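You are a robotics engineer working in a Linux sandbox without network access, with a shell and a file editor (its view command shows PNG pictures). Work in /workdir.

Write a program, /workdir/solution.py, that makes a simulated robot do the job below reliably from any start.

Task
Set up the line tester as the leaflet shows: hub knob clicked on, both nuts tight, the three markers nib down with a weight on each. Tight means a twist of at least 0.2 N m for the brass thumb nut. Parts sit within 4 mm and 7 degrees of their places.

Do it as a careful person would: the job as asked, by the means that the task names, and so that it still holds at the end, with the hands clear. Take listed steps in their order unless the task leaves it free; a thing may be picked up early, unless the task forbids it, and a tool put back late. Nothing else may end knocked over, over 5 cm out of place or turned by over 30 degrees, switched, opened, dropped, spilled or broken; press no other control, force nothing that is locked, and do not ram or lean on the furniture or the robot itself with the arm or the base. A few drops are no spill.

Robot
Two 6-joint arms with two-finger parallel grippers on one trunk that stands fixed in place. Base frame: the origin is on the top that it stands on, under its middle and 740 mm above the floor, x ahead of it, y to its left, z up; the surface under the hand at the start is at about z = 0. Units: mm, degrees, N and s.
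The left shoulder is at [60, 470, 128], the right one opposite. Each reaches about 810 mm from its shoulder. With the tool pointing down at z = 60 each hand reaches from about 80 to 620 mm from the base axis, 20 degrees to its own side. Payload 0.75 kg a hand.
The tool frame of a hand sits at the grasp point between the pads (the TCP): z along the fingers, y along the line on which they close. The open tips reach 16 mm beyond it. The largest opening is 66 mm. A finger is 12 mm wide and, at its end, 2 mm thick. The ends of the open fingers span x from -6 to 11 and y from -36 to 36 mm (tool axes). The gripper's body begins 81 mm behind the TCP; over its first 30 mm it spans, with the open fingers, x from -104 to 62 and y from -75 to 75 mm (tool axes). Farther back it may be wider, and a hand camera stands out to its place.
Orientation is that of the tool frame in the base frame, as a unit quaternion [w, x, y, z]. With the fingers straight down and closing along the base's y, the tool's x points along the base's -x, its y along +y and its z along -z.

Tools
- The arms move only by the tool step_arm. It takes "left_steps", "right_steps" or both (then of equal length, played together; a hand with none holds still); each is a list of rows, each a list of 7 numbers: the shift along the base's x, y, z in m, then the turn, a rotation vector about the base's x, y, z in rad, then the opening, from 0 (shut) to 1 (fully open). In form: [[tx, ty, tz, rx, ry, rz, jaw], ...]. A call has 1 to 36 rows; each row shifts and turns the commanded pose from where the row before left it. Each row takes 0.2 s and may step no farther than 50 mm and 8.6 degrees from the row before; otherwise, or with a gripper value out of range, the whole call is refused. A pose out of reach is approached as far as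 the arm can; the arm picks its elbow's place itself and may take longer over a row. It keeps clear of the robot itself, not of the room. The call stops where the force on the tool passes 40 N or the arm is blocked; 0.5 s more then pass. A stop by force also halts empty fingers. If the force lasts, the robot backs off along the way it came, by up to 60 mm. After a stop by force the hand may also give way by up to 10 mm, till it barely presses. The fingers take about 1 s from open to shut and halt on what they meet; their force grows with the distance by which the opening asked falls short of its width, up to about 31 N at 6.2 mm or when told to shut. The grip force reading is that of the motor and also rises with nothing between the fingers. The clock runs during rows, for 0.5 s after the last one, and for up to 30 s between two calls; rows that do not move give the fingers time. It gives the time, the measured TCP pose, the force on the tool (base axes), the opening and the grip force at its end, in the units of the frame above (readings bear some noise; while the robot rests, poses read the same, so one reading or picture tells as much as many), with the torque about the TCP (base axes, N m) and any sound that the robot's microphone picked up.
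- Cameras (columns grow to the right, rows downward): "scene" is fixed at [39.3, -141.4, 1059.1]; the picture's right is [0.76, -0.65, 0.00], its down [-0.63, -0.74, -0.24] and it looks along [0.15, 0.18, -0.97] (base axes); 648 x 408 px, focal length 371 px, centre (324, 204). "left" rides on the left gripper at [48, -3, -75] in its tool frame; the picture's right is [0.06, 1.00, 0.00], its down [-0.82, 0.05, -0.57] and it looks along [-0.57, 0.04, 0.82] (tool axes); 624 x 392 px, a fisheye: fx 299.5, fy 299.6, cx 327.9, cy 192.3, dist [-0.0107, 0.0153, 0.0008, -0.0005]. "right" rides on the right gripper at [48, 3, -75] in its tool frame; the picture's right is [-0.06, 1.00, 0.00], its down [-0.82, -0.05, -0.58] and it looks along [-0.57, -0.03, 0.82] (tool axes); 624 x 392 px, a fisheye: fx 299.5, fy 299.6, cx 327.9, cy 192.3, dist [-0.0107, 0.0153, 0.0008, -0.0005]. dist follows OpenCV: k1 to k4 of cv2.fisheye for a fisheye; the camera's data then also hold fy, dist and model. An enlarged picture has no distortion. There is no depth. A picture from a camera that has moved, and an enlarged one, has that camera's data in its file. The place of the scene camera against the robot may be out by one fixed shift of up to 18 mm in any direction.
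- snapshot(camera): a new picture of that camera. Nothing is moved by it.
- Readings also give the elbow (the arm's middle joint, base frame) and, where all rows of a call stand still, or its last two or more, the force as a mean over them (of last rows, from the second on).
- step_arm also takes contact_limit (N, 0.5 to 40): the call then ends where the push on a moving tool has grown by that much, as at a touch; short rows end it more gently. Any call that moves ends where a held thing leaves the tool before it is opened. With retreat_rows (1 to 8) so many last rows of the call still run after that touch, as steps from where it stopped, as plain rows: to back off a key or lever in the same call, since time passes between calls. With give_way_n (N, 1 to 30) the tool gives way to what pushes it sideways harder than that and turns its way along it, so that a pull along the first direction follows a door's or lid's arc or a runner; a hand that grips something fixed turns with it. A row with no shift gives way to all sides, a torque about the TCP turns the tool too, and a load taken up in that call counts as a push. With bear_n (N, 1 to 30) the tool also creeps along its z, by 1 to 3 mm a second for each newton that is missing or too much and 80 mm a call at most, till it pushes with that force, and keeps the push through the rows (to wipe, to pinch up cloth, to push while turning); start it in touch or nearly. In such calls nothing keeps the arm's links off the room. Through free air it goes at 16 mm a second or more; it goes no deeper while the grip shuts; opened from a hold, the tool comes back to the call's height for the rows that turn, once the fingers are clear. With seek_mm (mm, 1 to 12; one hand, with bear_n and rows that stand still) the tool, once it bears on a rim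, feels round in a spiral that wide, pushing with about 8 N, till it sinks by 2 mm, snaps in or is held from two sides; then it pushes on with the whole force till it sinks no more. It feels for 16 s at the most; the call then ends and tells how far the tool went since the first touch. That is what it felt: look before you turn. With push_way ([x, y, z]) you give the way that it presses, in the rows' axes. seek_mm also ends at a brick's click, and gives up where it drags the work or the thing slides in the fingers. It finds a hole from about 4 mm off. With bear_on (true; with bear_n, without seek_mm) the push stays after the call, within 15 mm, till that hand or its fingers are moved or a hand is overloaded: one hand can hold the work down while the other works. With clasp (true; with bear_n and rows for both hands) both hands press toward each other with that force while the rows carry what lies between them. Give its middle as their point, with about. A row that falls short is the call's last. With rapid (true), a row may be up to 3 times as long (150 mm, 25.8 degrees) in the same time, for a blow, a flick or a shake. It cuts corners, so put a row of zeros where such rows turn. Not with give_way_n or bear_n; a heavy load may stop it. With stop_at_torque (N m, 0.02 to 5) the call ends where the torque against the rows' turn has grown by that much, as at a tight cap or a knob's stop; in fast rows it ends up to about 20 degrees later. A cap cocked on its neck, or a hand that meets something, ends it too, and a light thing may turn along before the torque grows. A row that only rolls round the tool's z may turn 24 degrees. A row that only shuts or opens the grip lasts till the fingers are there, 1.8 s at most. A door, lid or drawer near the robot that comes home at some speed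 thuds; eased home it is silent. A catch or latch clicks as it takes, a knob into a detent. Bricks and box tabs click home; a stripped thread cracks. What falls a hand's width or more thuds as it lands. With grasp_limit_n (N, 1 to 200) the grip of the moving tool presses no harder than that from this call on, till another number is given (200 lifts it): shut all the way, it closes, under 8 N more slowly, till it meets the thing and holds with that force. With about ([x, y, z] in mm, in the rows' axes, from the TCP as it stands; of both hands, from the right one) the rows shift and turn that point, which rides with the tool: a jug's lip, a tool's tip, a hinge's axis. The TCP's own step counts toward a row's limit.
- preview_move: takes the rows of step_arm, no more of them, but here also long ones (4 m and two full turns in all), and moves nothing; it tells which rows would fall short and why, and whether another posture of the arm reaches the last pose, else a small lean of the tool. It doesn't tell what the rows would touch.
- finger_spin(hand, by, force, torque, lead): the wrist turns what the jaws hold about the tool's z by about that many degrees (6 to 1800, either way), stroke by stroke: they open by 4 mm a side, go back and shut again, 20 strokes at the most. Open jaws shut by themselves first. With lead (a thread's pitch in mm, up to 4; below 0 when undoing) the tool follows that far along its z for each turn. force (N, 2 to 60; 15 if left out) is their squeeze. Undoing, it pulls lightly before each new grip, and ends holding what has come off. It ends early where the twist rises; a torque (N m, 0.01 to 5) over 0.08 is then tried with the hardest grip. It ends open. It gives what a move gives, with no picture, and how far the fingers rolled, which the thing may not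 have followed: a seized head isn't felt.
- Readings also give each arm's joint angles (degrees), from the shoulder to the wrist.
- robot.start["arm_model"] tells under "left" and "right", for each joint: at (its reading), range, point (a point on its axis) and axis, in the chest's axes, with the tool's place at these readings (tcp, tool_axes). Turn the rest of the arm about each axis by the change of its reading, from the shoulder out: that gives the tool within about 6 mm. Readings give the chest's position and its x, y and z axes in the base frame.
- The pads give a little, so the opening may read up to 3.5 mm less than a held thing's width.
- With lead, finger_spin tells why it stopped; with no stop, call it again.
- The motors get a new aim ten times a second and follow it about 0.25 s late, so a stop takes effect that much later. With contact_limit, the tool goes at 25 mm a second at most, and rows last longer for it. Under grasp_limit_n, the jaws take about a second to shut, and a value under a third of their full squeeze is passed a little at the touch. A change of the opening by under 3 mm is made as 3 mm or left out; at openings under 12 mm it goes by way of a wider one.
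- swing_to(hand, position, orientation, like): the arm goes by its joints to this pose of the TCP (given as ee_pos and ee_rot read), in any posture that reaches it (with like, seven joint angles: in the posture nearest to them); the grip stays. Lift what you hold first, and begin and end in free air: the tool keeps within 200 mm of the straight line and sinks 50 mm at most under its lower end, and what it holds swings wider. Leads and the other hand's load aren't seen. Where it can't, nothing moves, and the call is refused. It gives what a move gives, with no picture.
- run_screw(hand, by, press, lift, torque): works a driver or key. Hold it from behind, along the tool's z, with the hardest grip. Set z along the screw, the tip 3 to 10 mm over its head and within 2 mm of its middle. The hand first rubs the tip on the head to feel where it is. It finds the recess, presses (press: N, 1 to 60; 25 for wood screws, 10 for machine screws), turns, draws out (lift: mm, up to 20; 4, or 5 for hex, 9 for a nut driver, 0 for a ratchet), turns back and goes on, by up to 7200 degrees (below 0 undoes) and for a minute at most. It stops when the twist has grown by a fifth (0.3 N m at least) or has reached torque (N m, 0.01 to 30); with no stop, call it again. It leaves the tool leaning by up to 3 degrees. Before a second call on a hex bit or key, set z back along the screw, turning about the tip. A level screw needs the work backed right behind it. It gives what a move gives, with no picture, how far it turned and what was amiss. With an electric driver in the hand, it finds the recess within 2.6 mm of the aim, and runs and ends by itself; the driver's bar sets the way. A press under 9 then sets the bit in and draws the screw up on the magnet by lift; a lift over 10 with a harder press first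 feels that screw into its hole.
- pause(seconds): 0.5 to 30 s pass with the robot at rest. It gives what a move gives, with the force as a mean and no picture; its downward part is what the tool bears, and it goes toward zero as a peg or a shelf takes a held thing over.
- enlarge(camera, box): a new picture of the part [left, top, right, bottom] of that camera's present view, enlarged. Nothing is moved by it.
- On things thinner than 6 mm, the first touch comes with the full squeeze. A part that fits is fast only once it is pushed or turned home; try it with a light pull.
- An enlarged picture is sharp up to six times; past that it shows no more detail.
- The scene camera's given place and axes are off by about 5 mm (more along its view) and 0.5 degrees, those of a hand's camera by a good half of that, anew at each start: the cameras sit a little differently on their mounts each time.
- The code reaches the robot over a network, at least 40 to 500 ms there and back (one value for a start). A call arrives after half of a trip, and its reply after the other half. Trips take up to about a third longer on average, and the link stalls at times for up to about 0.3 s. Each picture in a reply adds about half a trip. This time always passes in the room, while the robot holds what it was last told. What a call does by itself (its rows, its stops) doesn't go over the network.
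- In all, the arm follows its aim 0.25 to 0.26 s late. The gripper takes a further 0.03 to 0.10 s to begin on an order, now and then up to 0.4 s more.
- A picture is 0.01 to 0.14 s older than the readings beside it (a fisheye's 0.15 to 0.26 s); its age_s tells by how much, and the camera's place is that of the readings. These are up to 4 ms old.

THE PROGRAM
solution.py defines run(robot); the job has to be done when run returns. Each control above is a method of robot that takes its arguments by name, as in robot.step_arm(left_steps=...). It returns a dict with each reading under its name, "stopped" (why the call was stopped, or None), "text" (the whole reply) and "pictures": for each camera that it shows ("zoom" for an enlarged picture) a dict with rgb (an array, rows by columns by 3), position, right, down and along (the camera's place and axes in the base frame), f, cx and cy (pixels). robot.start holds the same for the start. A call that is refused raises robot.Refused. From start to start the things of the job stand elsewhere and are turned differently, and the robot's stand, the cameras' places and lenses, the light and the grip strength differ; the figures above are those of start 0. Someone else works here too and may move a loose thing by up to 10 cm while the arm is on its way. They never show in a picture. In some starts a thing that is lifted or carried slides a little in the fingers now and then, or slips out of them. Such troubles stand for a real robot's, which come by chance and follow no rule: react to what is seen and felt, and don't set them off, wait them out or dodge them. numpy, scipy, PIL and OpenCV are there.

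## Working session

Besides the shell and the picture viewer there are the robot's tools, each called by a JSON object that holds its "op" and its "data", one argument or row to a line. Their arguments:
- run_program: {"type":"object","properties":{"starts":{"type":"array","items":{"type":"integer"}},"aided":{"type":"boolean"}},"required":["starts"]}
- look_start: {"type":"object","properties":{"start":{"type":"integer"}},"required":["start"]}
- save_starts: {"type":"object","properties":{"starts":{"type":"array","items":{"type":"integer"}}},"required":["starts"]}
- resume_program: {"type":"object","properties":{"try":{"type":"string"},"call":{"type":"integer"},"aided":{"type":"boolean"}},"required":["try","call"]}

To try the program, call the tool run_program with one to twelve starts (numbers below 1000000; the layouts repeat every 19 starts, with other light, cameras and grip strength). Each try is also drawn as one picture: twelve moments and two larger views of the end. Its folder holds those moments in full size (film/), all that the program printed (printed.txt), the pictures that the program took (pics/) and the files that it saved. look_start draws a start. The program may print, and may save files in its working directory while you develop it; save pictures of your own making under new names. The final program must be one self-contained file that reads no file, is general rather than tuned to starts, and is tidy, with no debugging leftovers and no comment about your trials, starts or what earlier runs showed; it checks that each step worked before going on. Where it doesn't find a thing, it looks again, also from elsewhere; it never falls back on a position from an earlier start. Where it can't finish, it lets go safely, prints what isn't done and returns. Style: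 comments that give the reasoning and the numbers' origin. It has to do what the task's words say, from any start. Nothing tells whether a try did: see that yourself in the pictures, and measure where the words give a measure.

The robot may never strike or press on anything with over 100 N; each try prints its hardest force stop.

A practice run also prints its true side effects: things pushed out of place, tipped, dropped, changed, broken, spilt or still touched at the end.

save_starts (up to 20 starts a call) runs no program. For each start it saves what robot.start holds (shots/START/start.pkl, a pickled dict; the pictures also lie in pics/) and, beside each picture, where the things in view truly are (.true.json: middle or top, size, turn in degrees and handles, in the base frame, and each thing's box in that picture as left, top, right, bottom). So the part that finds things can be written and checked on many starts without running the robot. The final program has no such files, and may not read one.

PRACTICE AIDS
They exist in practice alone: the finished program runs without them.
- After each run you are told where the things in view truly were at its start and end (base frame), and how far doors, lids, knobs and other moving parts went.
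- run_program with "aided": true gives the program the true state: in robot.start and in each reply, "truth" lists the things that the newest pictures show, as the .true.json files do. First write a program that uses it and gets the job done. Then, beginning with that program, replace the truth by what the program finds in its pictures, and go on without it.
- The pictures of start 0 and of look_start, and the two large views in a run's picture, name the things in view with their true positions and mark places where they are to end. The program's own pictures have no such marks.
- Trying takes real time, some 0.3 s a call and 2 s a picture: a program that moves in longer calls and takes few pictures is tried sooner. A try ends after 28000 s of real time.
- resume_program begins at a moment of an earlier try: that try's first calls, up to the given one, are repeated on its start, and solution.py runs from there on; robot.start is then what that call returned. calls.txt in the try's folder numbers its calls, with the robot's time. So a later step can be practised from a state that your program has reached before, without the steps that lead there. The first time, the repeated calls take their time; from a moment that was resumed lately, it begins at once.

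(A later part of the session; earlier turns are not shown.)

View /workdir/runs/037_start64/film.png

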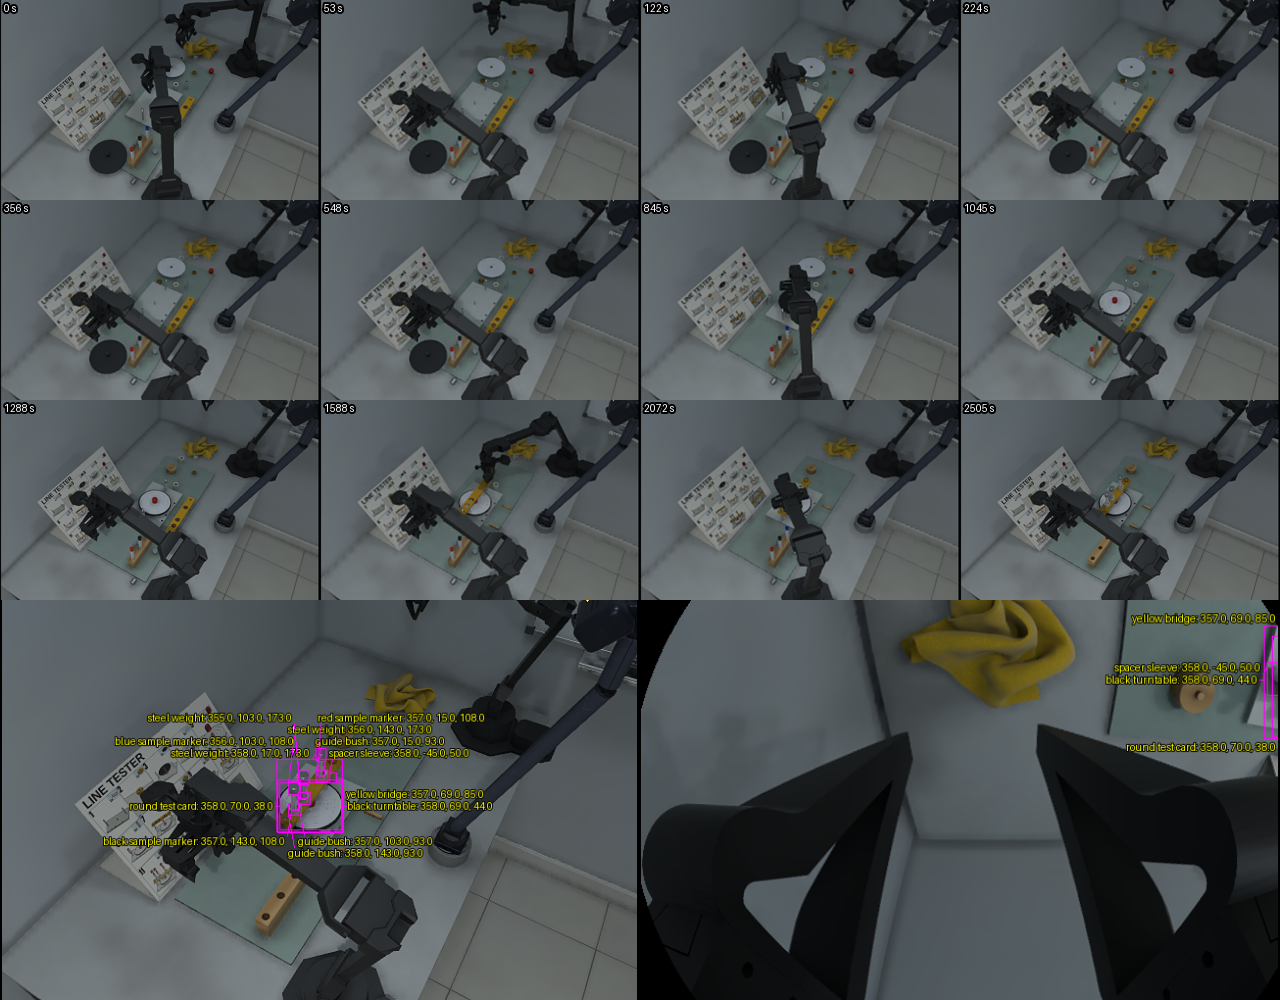

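```bash
cd /workdir && cp solution.py tmp/solution_037.py
sed -n 1,330p solution.py
```

```text
import collections
import contextlib
import copy
import functools
import itertools
import re

import cv2
import numpy as np
from scipy import ndimage
from scipy.spatial import ConvexHull
from scipy.spatial.transform import Rotation

# ---------------------------------------------------------------------------
# Poses and shapes. Lengths are in mm, angles in radians; a pose is a 4 x 4 matrix.
# ---------------------------------------------------------------------------

DEG = np.pi / 180
X, Y, Z = np.eye(3)
# An edge is given as points and tangents. A tangent's length is its boldness: how much it counts.
FAINT = 0.35  # for edges that show less than half of the time, such as the crease of a bevel


def unit(v):
    return v / (np.linalg.norm(v, axis=-1, keepdims=True) + 1e-12)


def length(v):
    return float(np.linalg.norm(v))


def rot(vector):
    return cv2.Rodrigues(np.asarray(vector, float))[0]


def ry(a):
    c, s = np.cos(a), np.sin(a)
    return np.array([[c, 0, s], [0, 1, 0], [-s, 0, c]])


def rz(a):
    c, s = np.cos(a), np.sin(a)
    return np.array([[c, -s, 0], [s, c, 0], [0, 0, 1]])


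def rotvec(matrix):
    return Rotation.from_matrix(matrix).as_rotvec()


def pose(position=(0, 0, 0), axes=None):
    T = np.eye(4)
    T[:3, 3] = position
    if axes is not None:
        T[:3, :3] = axes
    return T


def shift(x=0, y=0, z=0):
    return pose((x, y, z))


def inv(T):
    return pose(-T[:3, :3].T @ T[:3, 3], T[:3, :3].T)


def apply(T, points):
    return np.asarray(points, float) @ T[:3, :3].T + T[:3, 3]


def twist(motion, about):
    """The rigid motion that turns by motion[3:] about a point and shifts by motion[:3]."""
    R = rot(motion[3:])
    return pose(about + motion[:3] - R @ about, R)


def difference(A, B):
    """Shift and rotation vector that lead from pose B to pose A."""
    return np.r_[A[:3, 3] - B[:3, 3], rotvec(A[:3, :3] @ B[:3, :3].T)]


def between(A, B, share):
    return twist(difference(B, A) * share, A[:3, 3]) @ A


def angle(a, b):
    return float(np.arccos(np.clip(unit(a) @ unit(b), -1, 1)))


def align(a, b):
    """The least rotation that takes direction a to direction b."""
    axis = np.cross(a, b)
    if length(axis) < 1e-9:
        axis = np.cross(a, X if abs(a[0]) < 0.9 else Y)
    return rot(unit(axis) * angle(a, b))


def circle(radius, z, count, at=(0, 0)):
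    """Points and tangents of a level circle."""
    a = (np.arange(count) + 0.5) * 2 * np.pi / count
    c, s = np.cos(a), np.sin(a)
    return np.c_[at[0] + radius * c, at[1] + radius * s, np.full(count, z)], np.c_[-s, c, 0 * a]


def line(a, b, step):
    """Points and tangents of a straight edge, without its very ends."""
    count = int(np.clip(length(b - a) / step, 1, 70))
    share = (np.arange(count)[:, None] + 0.7) / (count + 0.4)
    return a + share * (b - a), np.tile(unit(b - a), (count, 1))


def ring_count(radius, step):
    return int(np.clip(2 * np.pi * radius / step, 12, 120))


class Box:
    def __init__(self, low, high, seen=True):
        self.low, self.high, self.seen = np.array(low, float), np.array(high, float), seen
        self.hulls = [np.array(list(itertools.product(*zip(low, high))), float)]

    def edges(self, eye, step):
        """The rim of the top face; the foot lies in its own shadow and is left out."""
        if not self.seen:
            return []
        (x0, y0, _), (x1, y1, z) = self.low, self.high
        corners = np.array([[x0, y0, z], [x1, y0, z], [x1, y1, z], [x0, y1, z]])
        return [line(corners[k - 1], corners[k], step) for k in range(4)]

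    def distance(self, points):
        beyond = np.maximum(self.low - points, points - self.high)
        return np.linalg.norm(np.maximum(beyond, 0), axis=1) + np.minimum(beyond.max(1), 0)


class Drum:
    """An upright cylinder whose rims may be bevelled. A polished side mirrors the bench, and hardly shows."""

    def __init__(self, radius, foot, top, bevel=(0, 0), at=(0, 0), seen=True, foot_seen=True, side=1.0):
        self.radius, self.foot, self.top, self.bevel = radius, foot, top, bevel
        self.at, self.seen, self.foot_seen, self.side = np.array(at, float), seen, foot_seen, side
        self.hulls = [np.vstack([circle(radius - 0.1, z, 14 if radius < 60 else 28, at)[0]
                                 for z in (foot + bevel[0], top - bevel[1])])]

    def edges(self, eye, step):
        """Rims that border a face turned to the eye, and the two lines of the outline."""
        if not self.seen:
            return []
        r, found = self.radius, []
        ends = [(self.top, 1, self.bevel[1])] + [(self.foot, -1, self.bevel[0])] * self.foot_seen
        for z, up, bevel in ends:
            rims = [(r, z, (0, up), (1, 0))] if not bevel else [
                (r - bevel, z, (0, up), (1, up)), (r, z - up * bevel, (1, up), (1, 0))]
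            for radius, height, *normals in rims:
                points, tangents = circle(radius, height, ring_count(radius, step), self.at)
                sight = eye - points
                outward = sight[:, 0] * tangents[:, 1] - sight[:, 1] * tangents[:, 0]
                inner, outer = (a * outward + b * sight[:, 2] > 0 for a, b in normals)
                boldness = np.where(inner, 1, self.side) if height == z else np.where(inner & outer, FAINT, self.side)
                found.append((points[inner | outer], (tangents * boldness[:, None])[inner | outer]))
        toward = eye[:2] - self.at
        if length(toward) > 1.1 * r:
            for side in (-1, 1):
                a = np.arctan2(toward[1], toward[0]) + side * np.arccos(r / length(toward))
                xy = self.at + r * np.array([np.cos(a), np.sin(a)])
                points, tangents = line(np.r_[xy, self.foot + self.bevel[0]], np.r_[xy, self.top - self.bevel[1]],
                                        step * length(eye - np.r_[xy, self.top]) / length(toward))
                found.append((points, tangents * self.side))
        return found

    def distance(self, points):
        out = np.hypot(*(points[:, :2] - self.at).T) - self.radius
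        over = np.maximum(self.foot - points[:, 2], points[:, 2] - self.top)
        return np.hypot(np.maximum(out, 0), np.maximum(over, 0)) + np.minimum(np.maximum(out, over), 0)


class Hull:
    """A convex solid that is only ever in the way: its edges are not looked for."""

    def __init__(self, corners):
        self.hulls = [np.array(corners, float)]
        self.faces = ConvexHull(self.hulls[0]).equations

    def edges(self, eye, step):
        return []

    def distance(self, points):
        return (points @ self.faces[:, :3].T + self.faces[:, 3]).max(1)


class Mark:
    """A circle on a face that looks up (1) or down (-1): a hole's mouth, or a printed dot."""

    hulls = []

    def __init__(self, radius, z, up=1, bevel=0, at=(0, 0)):
        self.radius, self.z, self.up, self.bevel, self.at = radius, z, up, bevel, np.array(at, float)

    def edges(self, eye, step):
        steep = unit(eye - np.r_[self.at, self.z])[2] * self.up
        count = ring_count(self.radius, step)
        found = [circle(self.radius + self.bevel, self.z, count, self.at)] if steep > 0.15 else []
        # The inner rim of a 45 degree bevel shows all round only from more than 45 degrees.
        if self.bevel and steep > 0.72:
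            found.append(circle(self.radius, self.z - self.up * self.bevel, count, self.at))
        return found


class Body:
    """A rigid thing: its shapes in its own frame, and where it is believed to be."""

    def __init__(self, shapes, T=None):
        self.shapes, self.T = shapes, np.eye(4) if T is None else T
        self.solids = [shape for shape in shapes if shape.hulls]
        self.planes = [np.unique(ConvexHull(shape.hulls[0]).equations.round(5), axis=0) for shape in self.solids]
        self.corners = np.vstack([shape.hulls[0] for shape in self.solids])
        self.middle = (self.corners.min(0) + self.corners.max(0)) / 2
        self.size = np.linalg.norm(self.corners - self.middle, axis=1).max()

    @property
    def centre(self):
        return apply(self.T, self.middle)

    def at(self, T):
        """The same thing in another place."""
        twin = copy.copy(self)
        twin.T = T
        return twin

    def edges(self, eye, apart):
        """Points on the edges that face the eye, a given angle apart, and their tangents."""
        eye = apply(inv(self.T), eye)
        step = max(length(eye - self.middle), 60) * apart
        points, tangents = [np.zeros((0, 3))], [np.zeros((0, 3))]
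        for shape in self.shapes:
            found = shape.edges(eye, step)
            if found:
                p, t = map(np.vstack, zip(*found))
                free = np.ones(len(p), bool)
                for solid, planes in zip(self.solids, self.planes):
                    if solid is not shape:
                        free &= ~blocked(planes, p, eye, 0.3 if shape.hulls else 3)
                points.append(p[free])
                tangents.append(t[free])
        return apply(self.T, np.vstack(points)), np.vstack(tangents) @ self.T[:3, :3].T

    def hides(self, points, eye, margin=0):
        back = inv(self.T)
        points, eye = apply(back, points), apply(back, eye)
        return np.any([blocked(planes - [0, 0, 0, margin], points, eye, 2 + 2 * margin)
                       for planes in self.planes], axis=0)

    def distance(self, points):
        local = apply(inv(self.T), points)
        return np.min([shape.distance(local) for shape in self.solids], axis=0)


def blocked(planes, points, eye, skip):
    """Whether a convex solid stands between each point and the eye, the first mm left aside."""
    sight = eye - points
    reach = np.linalg.norm(sight, axis=1)
    slope = (sight / reach[:, None]) @ planes[:, :3].T
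    slope[np.abs(slope) < 1e-9] = 1e-9
    cut = -(points @ planes[:, :3].T + planes[:, 3]) / slope
    enters = np.where(slope < 0, cut, skip).max(1, initial=skip)
    leaves = np.minimum(np.where(slope > 0, cut, 1e9).min(1, initial=1e9), reach)
    return leaves > enters + 0.2


# ---------------------------------------------------------------------------
# Seeing: the known shapes are laid over the edges in a picture.
# ---------------------------------------------------------------------------

class View:
    """An enlarged (undistorted) picture and the pose of the camera that took it."""

    def __init__(self, picture):
        self.rgb = np.ascontiguousarray(picture['rgb'])
        # The square root evens out the contrast of dark and bright things.
        roots = np.float32(np.sqrt(np.arange(256) / max(np.percentile(self.rgb[::3, ::3], 70), 10)) * 100)
        self.tone = cv2.GaussianBlur(roots[self.rgb], (0, 0), 0.6)
        axes = np.c_[picture['right'], picture['down'], picture['along']]
        self.T = pose(picture['position'], rot(rotvec(axes)))
        self.f = picture['f']
        self.centre = np.array([picture['cx'], picture['cy']]) - 0.5
        self.size = np.array(self.rgb.shape[1::-1])
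        self.grain = max(0.12, float(np.median(np.abs(self.tone[:, 2:] - self.tone[:, :-2]))) / 2)
        self.screens = []  # parts of the robot that are in this picture
        self.explained = np.zeros(self.rgb.shape[:2], np.uint8)  # pixels that a search leaves aside

    @property
    def eye(self):
        return self.T[:3, 3]

    def project(self, points):
        local = (points - self.eye) @ self.T[:3, :3]
        return self.f * local[..., :2] / np.maximum(local[..., 2:], 1e-3) + self.centre

    def inside(self, pixels, border=3):
        return np.all((pixels > border) & (pixels < self.size - 1 - border), axis=-1)

    def shows(self, points, others=(), margin=0.0, border=3):
        """Which points are in the picture, and not behind the robot or other things."""
        shown = self.inside(self.project(points), border)
        for body in [*self.screens, *others]:
            index = np.flatnonzero(shown)
            rays, middle = unit(points[index] - self.eye), body.centre - self.eye
            index = index[np.linalg.norm(np.cross(rays, middle), axis=1) < body.size + margin]
            if len(index):
                shown[index] = ~body.hides(points[index], self.eye, margin)
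        return shown

    def explain(self, bodies):
        """Sets aside the outlines of known things, so that a search does not take them for a part's."""
        self.explained[:] = 0
        for body in [*self.screens, *bodies]:
            for hull in (solid.hulls[0] for solid in body.solids):
                for corners in (apply(body.T, hull), apply(body.T, hull[hull[:, 2] == hull[:, 2].max()])):
                    depth = (corners - self.eye) @ self.T[:3, 2]
                    if depth.min() > 5:
                        outline = cv2.convexHull(self.project(corners).round().astype(np.int32))
                        cv2.polylines(self.explained, [outline], True, 1, int(min(2 * self.f / depth.mean(), 12)) + 1)

    def normals(self, points, tangents):
        pixels = self.project(points)
        along = unit(self.project(points + 0.1 * tangents) - pixels)
        return pixels, along[..., ::-1] * [1, -1]

    def colour(self, points):
        """The name of the colour at these points. The bench is near grey, which takes out the cast."""
        neutral = np.median(self.rgb[::4, ::4], axis=(0, 1))
        red, green, blue = np.median(sample(self.rgb, self.project(points)[None])[0], axis=0) / neutral + 0.05
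        if red > 1.7 * green:
```

{"op": "run_program", "data": {
  "starts": [49,50,52,53]
}}

```text
start 49: the program ran to its end; ended at 2118 s after 1000 calls; force stops 0; side effects: none; picture: runs/038_start49/film.png
truly, at the start (base frame, mm): bearing ring middle [276.0, -249.0, 13.0], turned 41.0 degrees; black turntable middle [401.0, 240.0, 24.0], turned -90.0 degrees; round test card middle [409.0, -300.0, 40.0], turned -90.0 degrees; spacer sleeve middle [496.0, 6.0, 38.0], turned -54.0 degrees; spacer sleeve middle [281.0, -202.0, 38.0], turned -76.0 degrees; yellow bridge middle [209.0, -30.0, 25.0], turned -90.0 degrees; guide bush middle [404.0, -201.0, 23.0], turned -92.0 degrees; black sample marker middle [268.0, 245.0, 82.0], turned -90.0 degrees; steel weight middle [213.0, 272.0, 20.0], turned -143.0 degrees; guide bush middle [222.0, -347.0, 23.0], turned -24.0 degrees; blue sample marker middle [268.0, 186.0, 82.0], turned -90.0 degrees; steel weight middle [269.0, 377.0, 12.0], turned -175.0 degrees; guide bush middle [333.0, -202.0, 23.0], turned 24.0 degrees; red sample marker middle [268.0, 305.0, 82.0], turned -90.0 degrees; steel weight middle [336.0, 373.0, 12.0], turned -176.0 degrees; red hub knob middle [374.0, -390.0, 21.0], turned -7.0 degrees
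truly, at the end (base frame, mm): bearing ring middle [357.0, -30.0, 25.0], turned 10.0 degrees; black turntable middle [358.0, -29.0, 44.0], turned 104.0 degrees; round test card middle [358.0, -30.0, 38.0], turned -17.0 degrees; spacer sleeve middle [358.0, 85.0, 50.0], turned 18.0 degrees; spacer sleeve middle [357.0, -144.0, 50.0], turned -76.0 degrees; yellow bridge middle [358.0, -29.0, 85.0], turned -90.0 degrees; guide bush middle [358.0, -85.0, 93.0], turned -148.0 degrees; black sample marker middle [360.0, 45.0, 108.0], turned 29.0 degrees; steel weight middle [359.0, 2.0, 173.0], turned 169.0 degrees; guide bush middle [359.0, 45.0, 93.0], turned -143.0 degrees; blue sample marker middle [359.0, 4.0, 108.0], turned 47.0 degrees; steel weight middle [361.0, 44.0, 173.0], turned -19.0 degrees; guide bush middle [359.0, 4.0, 93.0], turned -70.0 degrees; red sample marker middle [359.0, -84.0, 108.0], turned -12.0 degrees; steel weight middle [359.0, -84.0, 173.0], turned 139.0 degrees; red hub knob middle [358.0, -29.0, 51.0], turned 24.0 degrees
Trouble: the turntable is not where it was.
A nut is tight: the wrist read 0.33 N m.
A nut is tight: the wrist read 0.30 N m.
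The line tester is set up.

start 50: the program ran to its end; ended at 2158 s after 830 calls; force stops 0; side effects: none; picture: runs/038_start50/film.png
truly, at the start (base frame, mm): bearing ring middle [174.0, -217.0, 11.0], turned -69.0 degrees; black turntable middle [407.0, 255.0, 24.0], turned 171.0 degrees; round test card middle [409.0, -300.0, 40.0], turned -90.0 degrees; spacer sleeve middle [224.0, -423.0, 29.0], turned -152.0 degrees; spacer sleeve middle [325.0, -440.0, 10.0], turned -1.0 degrees; yellow bridge middle [209.0, -30.0, 25.0], turned -90.0 degrees; guide bush middle [334.0, -207.0, 23.0], turned 89.0 degrees; black sample marker middle [268.0, 245.0, 82.0], turned -90.0 degrees; steel weight middle [207.0, 322.0, 20.0], turned -177.0 degrees; guide bush middle [285.0, -218.0, 23.0], turned 3.0 degrees; blue sample marker middle [268.0, 185.0, 82.0], turned -90.0 degrees; steel weight middle [214.0, 184.0, 20.0], turned 82.0 degrees; guide bush middle [187.0, -334.0, 23.0], turned -83.0 degrees; red sample marker middle [268.0, 305.0, 82.0], turned -90.0 degrees; steel weight middle [277.0, 148.0, 20.0], turned -6.0 degrees; red hub knob middle [296.0, -277.0, 21.0], turned 162.0 degrees
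truly, at the end (base frame, mm): black turntable middle [359.0, -30.0, 44.0], turned -70.0 degrees; round test card middle [359.0, -30.0, 38.0], turned -141.0 degrees; spacer sleeve middle [359.0, 84.0, 50.0], turned -1.0 degrees; spacer sleeve middle [359.0, -144.0, 50.0], turned 77.0 degrees; yellow bridge middle [359.0, -31.0, 85.0], turned -90.0 degrees; guide bush middle [359.0, 4.0, 93.0], turned -17.0 degrees; black sample marker middle [360.0, 43.0, 108.0], turned 45.0 degrees; steel weight middle [362.0, 41.0, 173.0], turned -73.0 degrees; guide bush middle [359.0, -86.0, 93.0], turned -29.0 degrees; blue sample marker middle [359.0, 5.0, 108.0], turned -12.0 degrees; steel weight middle [360.0, -89.0, 173.0], turned -23.0 degrees; guide bush middle [360.0, 43.0, 93.0], turned 110.0 degrees; red sample marker middle [359.0, -87.0, 108.0], turned 0.0 degrees; steel weight middle [359.0, 7.0, 173.0], turned -156.0 degrees; red hub knob middle [359.0, -30.0, 51.0], turned 117.0 degrees; brass thumb nut middle [359.0, -144.0, 98.0], turned 78.0 degrees
A nut is tight: the wrist read 0.31 N m.
A nut is tight: the wrist read 0.30 N m.
The line tester is set up.

start 52: the program ran to its end; ended at 1784 s after 785 calls; force stops 0; side effects: none; picture: runs/038_start52/film.png
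truly, at the start (base frame, mm): bearing ring middle [390.0, -406.0, 13.0], turned 100.0 degrees; black turntable middle [419.0, 279.0, 24.0], turned 176.0 degrees; round test card middle [409.0, -300.0, 40.0], turned -90.0 degrees; spacer sleeve middle [484.0, -23.0, 38.0], turned 5.0 degrees; spacer sleeve middle [279.0, -333.0, 38.0], turned -142.0 degrees; yellow bridge middle [209.0, -30.0, 25.0], turned -90.0 degrees; guide bush middle [400.0, -198.0, 23.0], turned -154.0 degrees; black sample marker middle [268.0, 245.0, 82.0], turned -90.0 degrees; steel weight middle [227.0, 343.0, 20.0], turned 156.0 degrees; guide bush middle [183.0, -241.0, 23.0], turned -30.0 degrees; blue sample marker middle [268.0, 186.0, 82.0], turned -90.0 degrees; steel weight middle [211.0, 245.0, 20.0], turned -90.0 degrees; guide bush middle [330.0, -360.0, 23.0], turned -171.0 degrees; red sample marker middle [268.0, 305.0, 82.0], turned -90.0 degrees; steel weight middle [284.0, 133.0, 20.0], turned 166.0 degrees; red hub knob middle [233.0, -313.0, 21.0], turned 127.0 degrees
truly, at the end (base frame, mm): black turntable middle [358.0, -29.0, 44.0], turned 10.0 degrees; round test card middle [358.0, -30.0, 38.0], turned -131.0 degrees; spacer sleeve middle [357.0, -144.0, 50.0], turned 155.0 degrees; spacer sleeve middle [358.0, 85.0, 50.0], turned 54.0 degrees; yellow bridge middle [358.0, -30.0, 85.0], turned -90.0 degrees; guide bush middle [358.0, 4.0, 93.0], turned 76.0 degrees; black sample marker middle [359.0, 43.0, 108.0], turned 45.0 degrees; steel weight middle [360.0, 43.0, 173.0], turned -70.0 degrees; guide bush middle [357.0, -85.0, 93.0], turned 17.0 degrees; blue sample marker middle [358.0, 4.0, 108.0], turned 49.0 degrees; steel weight middle [355.0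, -83.0, 173.0], turned 165.0 degrees; guide bush middle [359.0, 44.0, 93.0], turned 85.0 degrees; red sample marker middle [357.0, -84.0, 108.0], turned 1.0 degrees; steel weight middle [358.0, 3.0, 173.0], turned 31.0 degrees; red hub knob middle [358.0, -29.0, 51.0], turned 141.0 degrees; brass thumb nut middle [357.0, -144.0, 98.0], turned -95.0 degrees
A nut is tight: the wrist read 0.34 N m.
A nut is tight: the wrist read 0.32 N m.
The line tester is set up.

start 53: the program ran to its end; ended at 1876 s after 834 calls; force stops 0; side effects: none; picture: runs/038_start53/film.png
truly, at the start (base frame, mm): bearing ring middle [279.0, -275.0, 13.0], turned -90.0 degrees; black turntable middle [401.0, 340.0, 24.0], turned -90.0 degrees; round test card middle [409.0, -200.0, 40.0], turned -90.0 degrees; spacer sleeve middle [266.0, -210.0, 38.0], turned 12.0 degrees; spacer sleeve middle [408.0, -323.0, 29.0], turned 179.0 degrees; yellow bridge middle [209.0, 70.0, 25.0], turned -90.0 degrees; guide bush middle [214.0, -105.0, 23.0], turned -90.0 degrees; black sample marker middle [268.0, 345.0, 82.0], turned -90.0 degrees; steel weight middle [299.0, 477.0, 13.0], turned -178.0 degrees; guide bush middle [326.0, -259.0, 23.0], turned 174.0 degrees; blue sample marker middle [268.0, 286.0, 82.0], turned -90.0 degrees; steel weight middle [211.0, 345.0, 20.0], turned -90.0 degrees; guide bush middle [214.0, -219.0, 23.0], turned -90.0 degrees; red sample marker middle [268.0, 405.0, 82.0], turned -90.0 degrees; steel weight middle [211.0, 285.0, 20.0], turned -90.0 degrees; red hub knob middle [186.0, -322.0, 17.0], turned -65.0 degrees
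truly, at the end (base frame, mm): bearing ring middle [357.0, 69.0, 25.0], turned 119.0 degrees; black turntable middle [356.0, 68.0, 44.0], turned -122.0 degrees; round test card middle [356.0, 68.0, 38.0], turned -132.0 degrees; spacer sleeve middle [356.0, -46.0, 50.0], turned 147.0 degrees; spacer sleeve middle [356.0, 182.0, 50.0], turned 115.0 degrees; yellow bridge middle [357.0, 69.0, 85.0], turned -90.0 degrees; guide bush middle [358.0, 102.0, 93.0], turned 29.0 degrees; black sample marker middle [358.0, 141.0, 108.0], turned -105.0 degrees; steel weight middle [359.0, 140.0, 173.0], turned 33.0 degrees; guide bush middle [357.0, 14.0, 93.0], turned 42.0 degrees; blue sample marker middle [358.0, 102.0, 108.0], turned 44.0 degrees; steel weight middle [354.0, 16.0, 173.0], turned 135.0 degrees; guide bush middle [358.0, 142.0, 93.0], turned -89.0 degrees; red sample marker middle [356.0, 14.0, 108.0], turned 26.0 degrees; steel weight middle [360.0, 101.0, 173.0], turned -150.0 degrees; red hub knob middle [356.0, 68.0, 51.0], turned 53.0 degrees
A nut is tight: the wrist read 0.31 N m.
A nut is tight: the wrist read 0.31 N m.
The line tester is set up.
```

```bash
cd /workdir && wc -l src/*.py && cat src/70_job.py
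```

```text
   264 src/10_geometry.py
   213 src/20_vision.py
    86 src/30_kit.py
   148 src/40_arm.py
   259 src/45_hand.py
   142 src/48_search.py
   484 src/50_bench.py
   173 src/60_plan.py
   415 src/70_job.py
   199 src/80_run.py
  2383 total
# ---------------------------------------------------------------------------
# Handling: taking a part, and putting it on. Each is measured in the hand's own camera just before
# the last few cm, so that the arm's errors cancel.
# ---------------------------------------------------------------------------

STROKE = 165 * DEG  # the last joint stops at 175 degrees either way
# Readings of twist, in N m: the 0.2 asked for plus the wrist's friction, and that with a third to spare.
TIGHT, AMPLE = 0.235, 0.3
PLAY = 2.2  # mm by which the bush's play lets a weight lean off when its marker's nib is right in the middle


class Fitter:
    def __init__(self, bench):
        self.bench, self.planner = bench, Planner(bench)

    def go_to(self, hand, tool, like=Hand.REST):
        self.bench.rest(self.bench.other(hand))
        self.bench.travel(hand, hand.joints_for(tool, like))

    def best_hand(self, part, choice):
        """The hand that has the easiest way to one of these holds on a part that is in place, and its tool's pose."""
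        _, tool, hand = min(((*self.planner.station(hand, part, part.T, hold, 35, 2), hand) for hand in self.bench.hands
                             for hold in choice if suits(hand, part.kind, hold)), key=lambda entry: entry[0])
        if tool is None:
            raise Trouble(f'no way to the {part.name}')
        return hand, tool

    def settle(self, hand, tool, within, point=PAD, tries=6, run_up=12):
        """Brings the tool down to a pose until a point of it is within so many mm, sideways."""
        for k in range(tries):
            hand.approach(tool, run_up)
            miss = apply(hand.T, point) - apply(tool, point)
            if length(miss[:2]) < within * (1 + k / 8) and abs(miss[2]) < 2:
                break

    def measure(self, hand, part, mm=3, up=np.inf):
        """Fits a resting part in a fresh close-up. Where it is, 70 % of its edges show, or 45 % if it is polished.

        One picture tells the distance only by the part's size, so its height may be held to within up mm.
        """
        believed, level = part.T, part.centre[2]
        view = hand.look(part.centre, 55 + part.size)
        fit = refit(part, view, self.bench.things(part), leeway(part, mm))
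        sight, change = part.centre - view.eye, part.centre[2] - level
        found = fit.share >= (0.3 if part.kind is WEIGHT else 0.4)
        part.T = pose(sight / sight[2] * (np.clip(change, -up, up) - change)) @ part.T if found else believed
        return found

    def check_grip(self, hand, part=None):
        """The pads give, so the opening reads up to 3.5 mm less than the part's width."""
        part = part or hand.part
        if not max(span(part, hand.hold) - 8, 0.5) < hand.width < span(part, hand.hold) + 3:
            raise Trouble(f'the {part.name} is not squarely in the fingers')

    def measure_hold(self, hand):
        """Fits the part between the fingers: it can slide along the pads and swivel between them."""
        self.check_grip(hand)
        part = hand.part
        view = hand.look(apply(hand.T @ hand.hold, part.middle), 45 + part.size)
        x, y, z = hand.T[:3, :3].T
        pad = apply(hand.T, PAD)
        moves = freedom([3 * x, 0.5 * y, 3 * z], np.array([0.5 * x, 5 * y, 0.5 * z]) * DEG)
        moves[:, :3] += np.cross(moves[:, 3:], part.centre - pad)
        believed, best = part.T, 0.4
        for swivel in (0, 15, -15, 30, -30, 45, -45, 60, -60):
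            part.T = twist(np.r_[0, 0, 0, swivel * DEG * y], pad) @ believed
            share = refit(part, view, self.bench.things(part), moves).share - 0.1 * bool(swivel)
            if share > best:
                best, hand.hold = share, inv(hand.T) @ part.T
            if best > 0.6:
                break
        part.T = hand.T @ hand.hold

    def over(self, part, tool):
        """How far the tool must rise for the fingertips to be level with the part's top."""
        return apply(part.T, part.corners)[:, 2].max() - apply(tool, PAD)[2] + 9

    def grip(self, hand, part, tool):
        grip, over = inv(part.T) @ tool, self.over(part, tool)
        hand.jaw = min(OPEN, span(part, inv(grip)) + SPARE)
        self.go_to(hand, shift(z=over + 20) @ tool)
        if not self.measure(hand, part, up=3 if self.bench.locate(hand) else 7):
            raise Trouble(f'the {part.name} is not where it was')
        tool = part.T @ grip
        self.settle(hand, shift(z=over + 3) @ tool, 1.2)
        hand.glide(tool)
        miss = hand.T[:3, 3] - tool[:3, 3]
        if length(miss) > 7:
            raise Trouble(f'something is in the way beside the {part.name}')
        if length(miss[:2]) > 1.4 or abs(miss[2]) > 2:
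            self.settle(hand, tool, 1.4, tries=3)
        hand.set_jaw(0)
        hand.hold = inv(hand.T) @ part.T
        self.check_grip(hand, part)
        hand.part, hand.source, hand.taken_at = part, part.T, tool
        # The pads centre the part, and square its axis (the bridge's length) to themselves.
        middle, axis = apply(hand.hold, part.middle), hand.hold[:3, 1 if part.kind is BRIDGE else 2]
        square = axis * (Y if abs(axis[1]) > 0.7 else X + Z)
        hand.hold = twist(np.r_[-middle * Y, rotvec(align(axis, square))], middle) @ hand.hold

    def draw_out(self, hand):
        """Slides the gripped part 5 mm clear of a flat one above it, such as the card, which it would lift along."""
        part, start = hand.part, shift(z=3) @ hand.taken_at
        roofs = [other for other in self.bench.parts if other.kind in FLAT and other.T[2, 3] > part.centre[2]]
        column = np.vstack([apply(part.T, part.corners) + z * Z for z in range(0, 80, 2)])
        steps = (step for far in range(0, 60, 3) for step in circle(far, 0, 16)[0]
                 if all(roof.distance(column + step).min() > 5 for roof in roofs))

        def cost(step):
            return length(step) - 3 * self.bench.clearance(hand, hand.joints_for(pose(step) @ start))
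        if np.any(shortest := list(itertools.islice(steps, 12))):
            aside = pose(min(shortest, key=cost))
            hand.glide(aside @ start, 4)
            hand.source, hand.taken_at = aside @ hand.source, aside @ hand.taken_at

    def pick(self, hand, part, tool):
        self.grip(hand, part, tool)
        self.draw_out(hand)
        hand.glide(shift(z=self.bench.rise(part)) @ hand.taken_at, still=3)
        if (hand.aim - hand.T)[2, 3] > 15:  # friction and the heaviest part leave it 11 mm behind
            hand.glide(hand.taken_at)
            hand.part = None
            raise Trouble(f'the {part.name} is held fast')
        self.measure_hold(hand)

    def lower(self, hand, tool, depth, point):
        """Lowers the last depth mm to a pose. Where the part stands on a rim, it is led round in small circles.

        The arm is soft, 0.45 N a mm, so a command 3 to 20 mm too deep is a light push. A weight
        gets no circles: through its marker they would turn the turntable under the other two.
        """
        radii = () if hand.part.kind is WEIGHT else (1, 1.9, 2.8)
        for level in [level for level in (depth - 8, depth - 26) if level > 0] + [-3]:
            hand.glide(shift(z=level) @ tool, 6)
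            for radius in (*radii, None):
                if (apply(hand.T, point) - apply(tool, point))[2] < max(level, -0.5) + 4:
                    break
                if radius is None:
                    return False
                turns = np.arange(1, 12) * np.pi / 4
                hand.follow([hand.joints_for(shift(radius * np.cos(a), radius * np.sin(a), level) @ tool)
                             for a in turns] + [hand.joints_for(shift(z=level) @ tool)])
        return True

    def hover(self, hand, tool, mouth, rise):
        """A pose above tool, drawn aside no farther than it takes for the camera to see the mouth past the part."""
        rim, above = mouth + circle(10, 0, 16)[0], shift(z=rise) @ tool
        options = []
        for aside in range(-40, 41, 8) if hand.part.size < 40 else [0]:
            T = pose(aside * unit(tool[:3, 0] * [1, 1, 0])) @ above
            q, eye = hand.calibration.joints_for(T), apply(T, hand.mount[:3, 3])
            if not aside or hand.kinematics.room(q) > 2 and self.bench.clearance(hand, q) > 10:
                hidden = hand.part.at(T @ hand.hold).hides(rim, eye) | hand.body().at(T).hides(rim, eye)
                options.append((hidden.mean() + abs(aside) / 100, T))
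        return min(options, key=lambda option: option[0])[1]

    def tool_for(self, hand, part, place, hold, rise):
        for slack in (1, 3, 6):
            tool = self.planner.station(hand, part, place, hold, rise, slack)[1]
            if tool is not None:
                return tool
        raise Trouble(f'the {part.name} sits too far askew in the fingers')

    def displacement(self, hand, host, mouth):
        """How far a host seems to be off its place, at its mouth and at its middle; these differ where it leans."""
        if not host:
            return np.zeros((2, 3))
        before, points = host.T, np.array([mouth, np.r_[mouth[:2], host.centre[2]]])
        self.measure(hand, host, 1.5)
        motion, host.T = host.T @ inv(before), before
        return apply(motion, points) - points

    def put(self, hand, place, depth=0, host=None):
        """Lowers the held part to a place, of which the last depth mm are on or in the host."""
        part, mouth = hand.part, apply(place, depth * Z)
        for _ in range(4):
            planned = self.tool_for(hand, part, place, hand.hold, depth + 15)
            aim = planned @ hand.hold
            self.go_to(hand, self.hover(hand, planned, mouth, depth + 20))
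            self.bench.locate(hand)
            self.measure_hold(hand)
            tool, foot = aim @ inv(hand.hold), hand.hold[:3, 3]
            if angle(tool[:3, 2], planned[:3, 2]) > 5 * DEG:
                continue  # the part has swivelled; 5 degrees swing the palm by its 7 mm of room
            entry, end = (pose(step) @ tool for step in self.displacement(hand, host, mouth))
            hand.approach(shift(z=depth + 10) @ entry)
            if not depth:
                return hand.glide(shift(z=-3) @ end, 6)
            self.settle(hand, shift(z=depth + 4) @ entry, 0.6, foot)
            if self.lower(hand, end, depth, foot):
                return
            hand.glide(shift(z=depth + 20) @ end)
        raise Trouble(f'the {part.name} does not go down onto its place')

    def let_go(self, hand, fall=0):
        """Opens, rises clear, and looks where the part has come to rest."""
        part, hand.part = hand.part, None
        part.T = hand.T @ hand.hold
        hand.set_jaw(span(part, hand.hold) + SPARE)
        hand.glide(shift(z=self.over(part, hand.T) + 20) @ hand.aim, still=3)
        part.T = shift(z=-fall) @ part.T
        if not self.measure(hand, part):
            raise Trouble(f'the {part.name} is not where it was put')
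        self.bench.ground(part, 8)

    def straighten(self, hand, lean):
        """Leads a marker by its weight, lifted just off it, to the other side, which drags the nib to the middle."""
        weight, hand.part = hand.part, None  # it stays on its marker, whatever happens
        foot, way = hand.hold[:3, 3], -unit(lean)
        goal = hand.source[:3, 3] + (length(lean) + PLAY) * way
        tool = pose(goal + 4 * Z, align(hand.source[:3, 2], Z) @ hand.source[:3, :3]) @ inv(hand.hold)
        hand.glide(shift(z=4) @ hand.aim)
        short = 1.5  # it is crept up on, since going too far drags the nib too far
        tool = pose(-short * way) @ tool
        for _ in range(8):
            hand.glide(tool, 2, 2)
            short = (goal - apply(hand.T, foot)) @ way
            if short < 0.4:
                break
            tool = pose(min(0.7 * short, 1) * way) @ tool
        hand.part = weight

    def press_home(self, knob):
        """Presses on the knob's top with the shut fingers; gripped by its sides, it slides in them first."""
        hold = pose(TIP, ry(np.pi)) @ shift(z=-knob.height)
        for force in (27, 30, 30):
            if any(hand.snaps for hand in self.bench.hands):
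                return
            hand, tool = self.best_hand(knob, [hold])
            self.go_to(hand, shift(z=25) @ tool)
            hand.set_jaw(0)
            self.settle(hand, shift(z=5) @ tool, 2, TIP)
            hand.glide(shift(z=-2) @ tool, 3)
            hand.play([np.zeros(6)] * 25, bear_n=force, push_way=[0, 0, -1])
            hand.lose_track()
            hand.get_in_step()
            hand.glide(shift(z=25) @ tool)
            hand.set_jaw(knob.width + SPARE)
            if not self.measure(hand, knob):
                raise Trouble('the hub knob is not on the hub')
        if not any(hand.snaps for hand in self.bench.hands):
            print('The hub knob was not heard to click, but it has borne 30 N; a push fit takes 25 N at the most.')

    def grip_anew(self, hand, nut, off):
        """Lets go of a nut, turns the wrist back, and takes the nut again so far off the wrist's axis."""
        self.check_grip(hand, nut)
        hand.set_jaw(NUT.width + SPARE)
        hand.get_in_step()
        hand.roll(-STROKE - hand.wanted[5], still=2)
        self.measure(hand, nut, 1.5, up=1)
        plumb = align(hand.aim[:3, 2], -Z) @ hand.aim[:3, :3]
        tool = pose(nut.T[:3, 3], plumb) @ shift(-off, 0, -PAD[2] - NUT.grips[0])
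        miss = (hand.T - tool)[:3, 3]
        if length(miss[:2]) > 7:
            raise Trouble('the nut is no longer between the fingers')
        if length(miss[:2]) > 1.2 or abs(miss[2]) > 2:
            self.settle(hand, tool, 1.2)
        hand.slacken()
        hand.set_jaw(0)
        self.check_grip(hand, nut)

    def wring(self, hand):
        """Turns on by single degrees till the twist is ample or the pads have done their best. Returns its peak.

        The nut has twelve flats, and slipping pads bear most as they ride up from one: once in 30
        degrees, plus the 15 that the nut gives. A reading scatters by 0.02 N m, so five are averaged.
        """
        twists, most = collections.deque(maxlen=5), 0
        for _ in range(45):
            hand.roll(DEG)
            twists.append(hand.twist)
            most = max(most, sum(twists) / 5)
            if most > AMPLE:
                break
        return most

    def tighten(self, hand, seat, height):
        """Runs the held nut down that height in strokes of the wrist, slowly at the end, and twists it tight."""
        nut, hand.part, enough = hand.part, None, AMPLE  # from here on it hangs on its post, whatever happens
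        nut.T = seat
        for _ in range(20):
            before = hand.q[5]
            runs = hand.roll(STROKE - before, 15 if height > 1.3 * PITCH else 5, stop_at_torque=0.17)
            height -= (hand.q[5] - before) / (2 * np.pi) * PITCH
            nut.T = shift(*nut.T[:2, 3], seat[2, 3] + max(height, 0))
            if not runs:
                self.grip_anew(hand, nut, PAD[0])
                if (most := self.wring(hand)) > enough:
                    break
                enough = max(enough - 0.02, TIGHT)
            self.grip_anew(hand, nut, 0)
        else:
            raise Trouble('the nut does not get tight')
        hand.part, hand.hold = nut, inv(hand.T) @ nut.T
        print(f'A nut is tight: the wrist read {most:.2f} N m.')

    def pick_card(self, hand, card, hold, tool):
        """Pinches the rim from above at a slant, and lets the card tip into line with the pads as it rises."""
        back = backward(tool)
        hand.jaw = CARD_TAKE
        self.go_to(hand, pose(26 * back + 25 * Z) @ tool, hand.LEVEL)
        self.bench.locate(hand)
        grip = inv(card.T) @ tool
        if not self.measure(hand, card):
            raise Trouble('the card is not where it was')
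        tool = card.T @ grip
        self.settle(hand, pose(22 * back) @ tool, 2)
        hand.glide(tool, 5)
        hand.set_jaw(0)
        hand.part, hand.hold, hand.source, hand.taken_at = card, hold, card.T, tool
        pad, pivot = apply(tool, PAD), card.centre - STAND_RADIUS * back
        tip = rotvec(align(card.T[:3, 2], (tool @ hold)[:3, 2]))
        arc = [pose(pivot - pad + rot(share * tip) @ (pad - pivot)) @ tool for share in eased(10)]
        hand.follow([hand.joints_for(T) for T in arc], 0)
        lowest = apply(arc[-1] @ hold, card.corners)[:, 2].min()
        hand.glide(shift(z=25 + max(0, BOARD_TOP - lowest)) @ arc[-1])
        self.check_grip(hand)

    def watch_card(self, hand, watcher):
        """The holding hand's camera sees the card edge on, so the other hand looks for it."""
        self.check_grip(hand)
        card = hand.part
        card.T = hand.T @ hand.hold
        view = watcher.look(card.centre, 115)
        view.screens.append(hand.body())
        if refit(card, view, self.bench.things(card), any_way(4, 1.5)).share < 0.4:
            raise Trouble('the card does not show where the fingers should have it')
        hand.hold = inv(hand.T) @ card.T

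    def thread_card(self, hand, watcher, aim):
        """Lowers the tilted card till its far rim lies on the turntable, and draws its hole against the hub."""
        for _ in range(5):
            self.watch_card(hand, watcher)
            self.settle(hand, shift(z=10) @ aim @ inv(hand.hold), 0.6, hand.hold[:3, 3])
            self.watch_card(hand, watcher)
            tool = aim @ inv(hand.hold)
            hand.glide(shift(z=-1) @ tool, 4, 2)
            self.watch_card(hand, watcher)
            miss = (hand.part.T - aim)[:3, 3]
            if length(miss[:2]) < 1.5 and miss[2] < 2.5:  # the hole's play and the hub's bevel make 2 mm
                return hand.glide(pose(1.2 * backward(tool) - 2 * Z) @ tool, 1, 2)
        raise Trouble('the card does not go over the hub')

    def card_has_sunk(self, watcher, card, back):
        """Whether the near rim has followed the lower finger down, or the card hangs on the hub's top."""
        held, fits = card.T, []
        far_rim = (held[:3, 3] - 78 * back) * [1, 1, 0] + 37 * Z
        for tip in (0, 4, 7.5, 11):
            card.T = twist(np.r_[0, 0, 0, tip * DEG * np.cross(Z, back)], far_rim) @ held
            view = fits[0][2] if fits else watcher.look(card.centre, 115)
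            view.screens = [watcher.body(), self.bench.other(watcher).body()]
            fits.append((refit(card, view, self.bench.things(card), any_way(2, 1.5)).share, card.T, view))
        card.T = max(fits, key=lambda fit: fit[0])[1]
        return card.T[2, 3] < min(held[2, 3] - 4, 53)

    def put_card(self, hand, seat):
        """Threads the card over the hub, lets the near rim down by opening, and draws the finger out from under it."""
        bench, card, watcher = self.bench, hand.part, self.bench.other(hand)
        tool = self.planner.card_place(hand, seat, hand.hold, [card], 2)[1]
        if tool is None:
            raise Trouble('no room for the hand beside the turntable')
        aim = tool @ hand.hold
        self.go_to(hand, shift(z=25) @ tool, hand.LEVEL)
        card.T = hand.T @ hand.hold
        post = bench.vantage(watcher, aim[:3, 3], 260, (85, 78, 71, 64, 57, 50))
        if post is None:
            raise Trouble('no place from which to watch the card')
        watcher.jaw = OPEN
        bench.travel(watcher, post)
        bench.locate(watcher)
        for _ in range(4):
            self.thread_card(hand, watcher, aim)
            for opening in (14, CARD_LEAVE):
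                hand.set_jaw(opening)
            if self.card_has_sunk(watcher, card, backward(tool)):
                break
            hand.set_jaw(0)
        else:
            raise Trouble('the card hangs on the hub')
        hand.part, card.T = None, seat
        hand.glide(pose(26 * backward(tool)) @ hand.aim, 4, 3)
        if not self.measure(watcher, card):
            raise Trouble('the card does not lie on the turntable')

    def set_aside(self, hand):
        """Sets the held part down where that is easiest: where it came from, or on a free spot."""
        part = hand.part
        if hand.T[2, 3] < 220:  # it may still be on a post
            hand.glide(shift(z=self.bench.rise(part.at(hand.T @ hand.hold))) @ hand.aim)
        places = [hand.source] + self.planner.free_places(part, part.kind not in FLAT)
        costs = [self.planner.station(hand, part, T, hand.hold, 35)[0] + 3 * (T is not hand.source) for T in places]
        place = places[np.argmin(costs)]
        rise = self.bench.rise(part.at(place))
        self.put(hand, place, rise - 20 if rise > 40 else 0)
        self.let_go(hand)

    def take_back(self, hand):
        """Undoes the pick without measuring; the arm is soft enough for a part that has slid."""
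        like = hand.LEVEL if hand.part.kind is CARD else hand.REST
        self.go_to(hand, shift(z=self.bench.rise(hand.part.at(hand.source)) + 25) @ hand.taken_at, like)
        hand.glide(hand.taken_at, 5)

    def free(self, hand):
        """Empties a hand without dropping anything, and takes it out of the way."""
        for way in (self.set_aside, self.take_back):
            if hand.part and (way == self.take_back if hand.part.kind is CARD else hand.width > 2):
                with contextlib.suppress(Trouble):
                    way(hand)
        hand.part = None
        if not hand.jaw:
            hand.set_jaw(hand.width + SPARE)
        for step in [26 * backward(hand.T)] * int(abs(hand.T[2, 1]) > 0.5) + [40 * Z] * int(hand.T[2, 3] < 220):
            with contextlib.suppress(Trouble):
                hand.glide(pose(step) @ hand.aim)
        self.bench.rest(hand)
```

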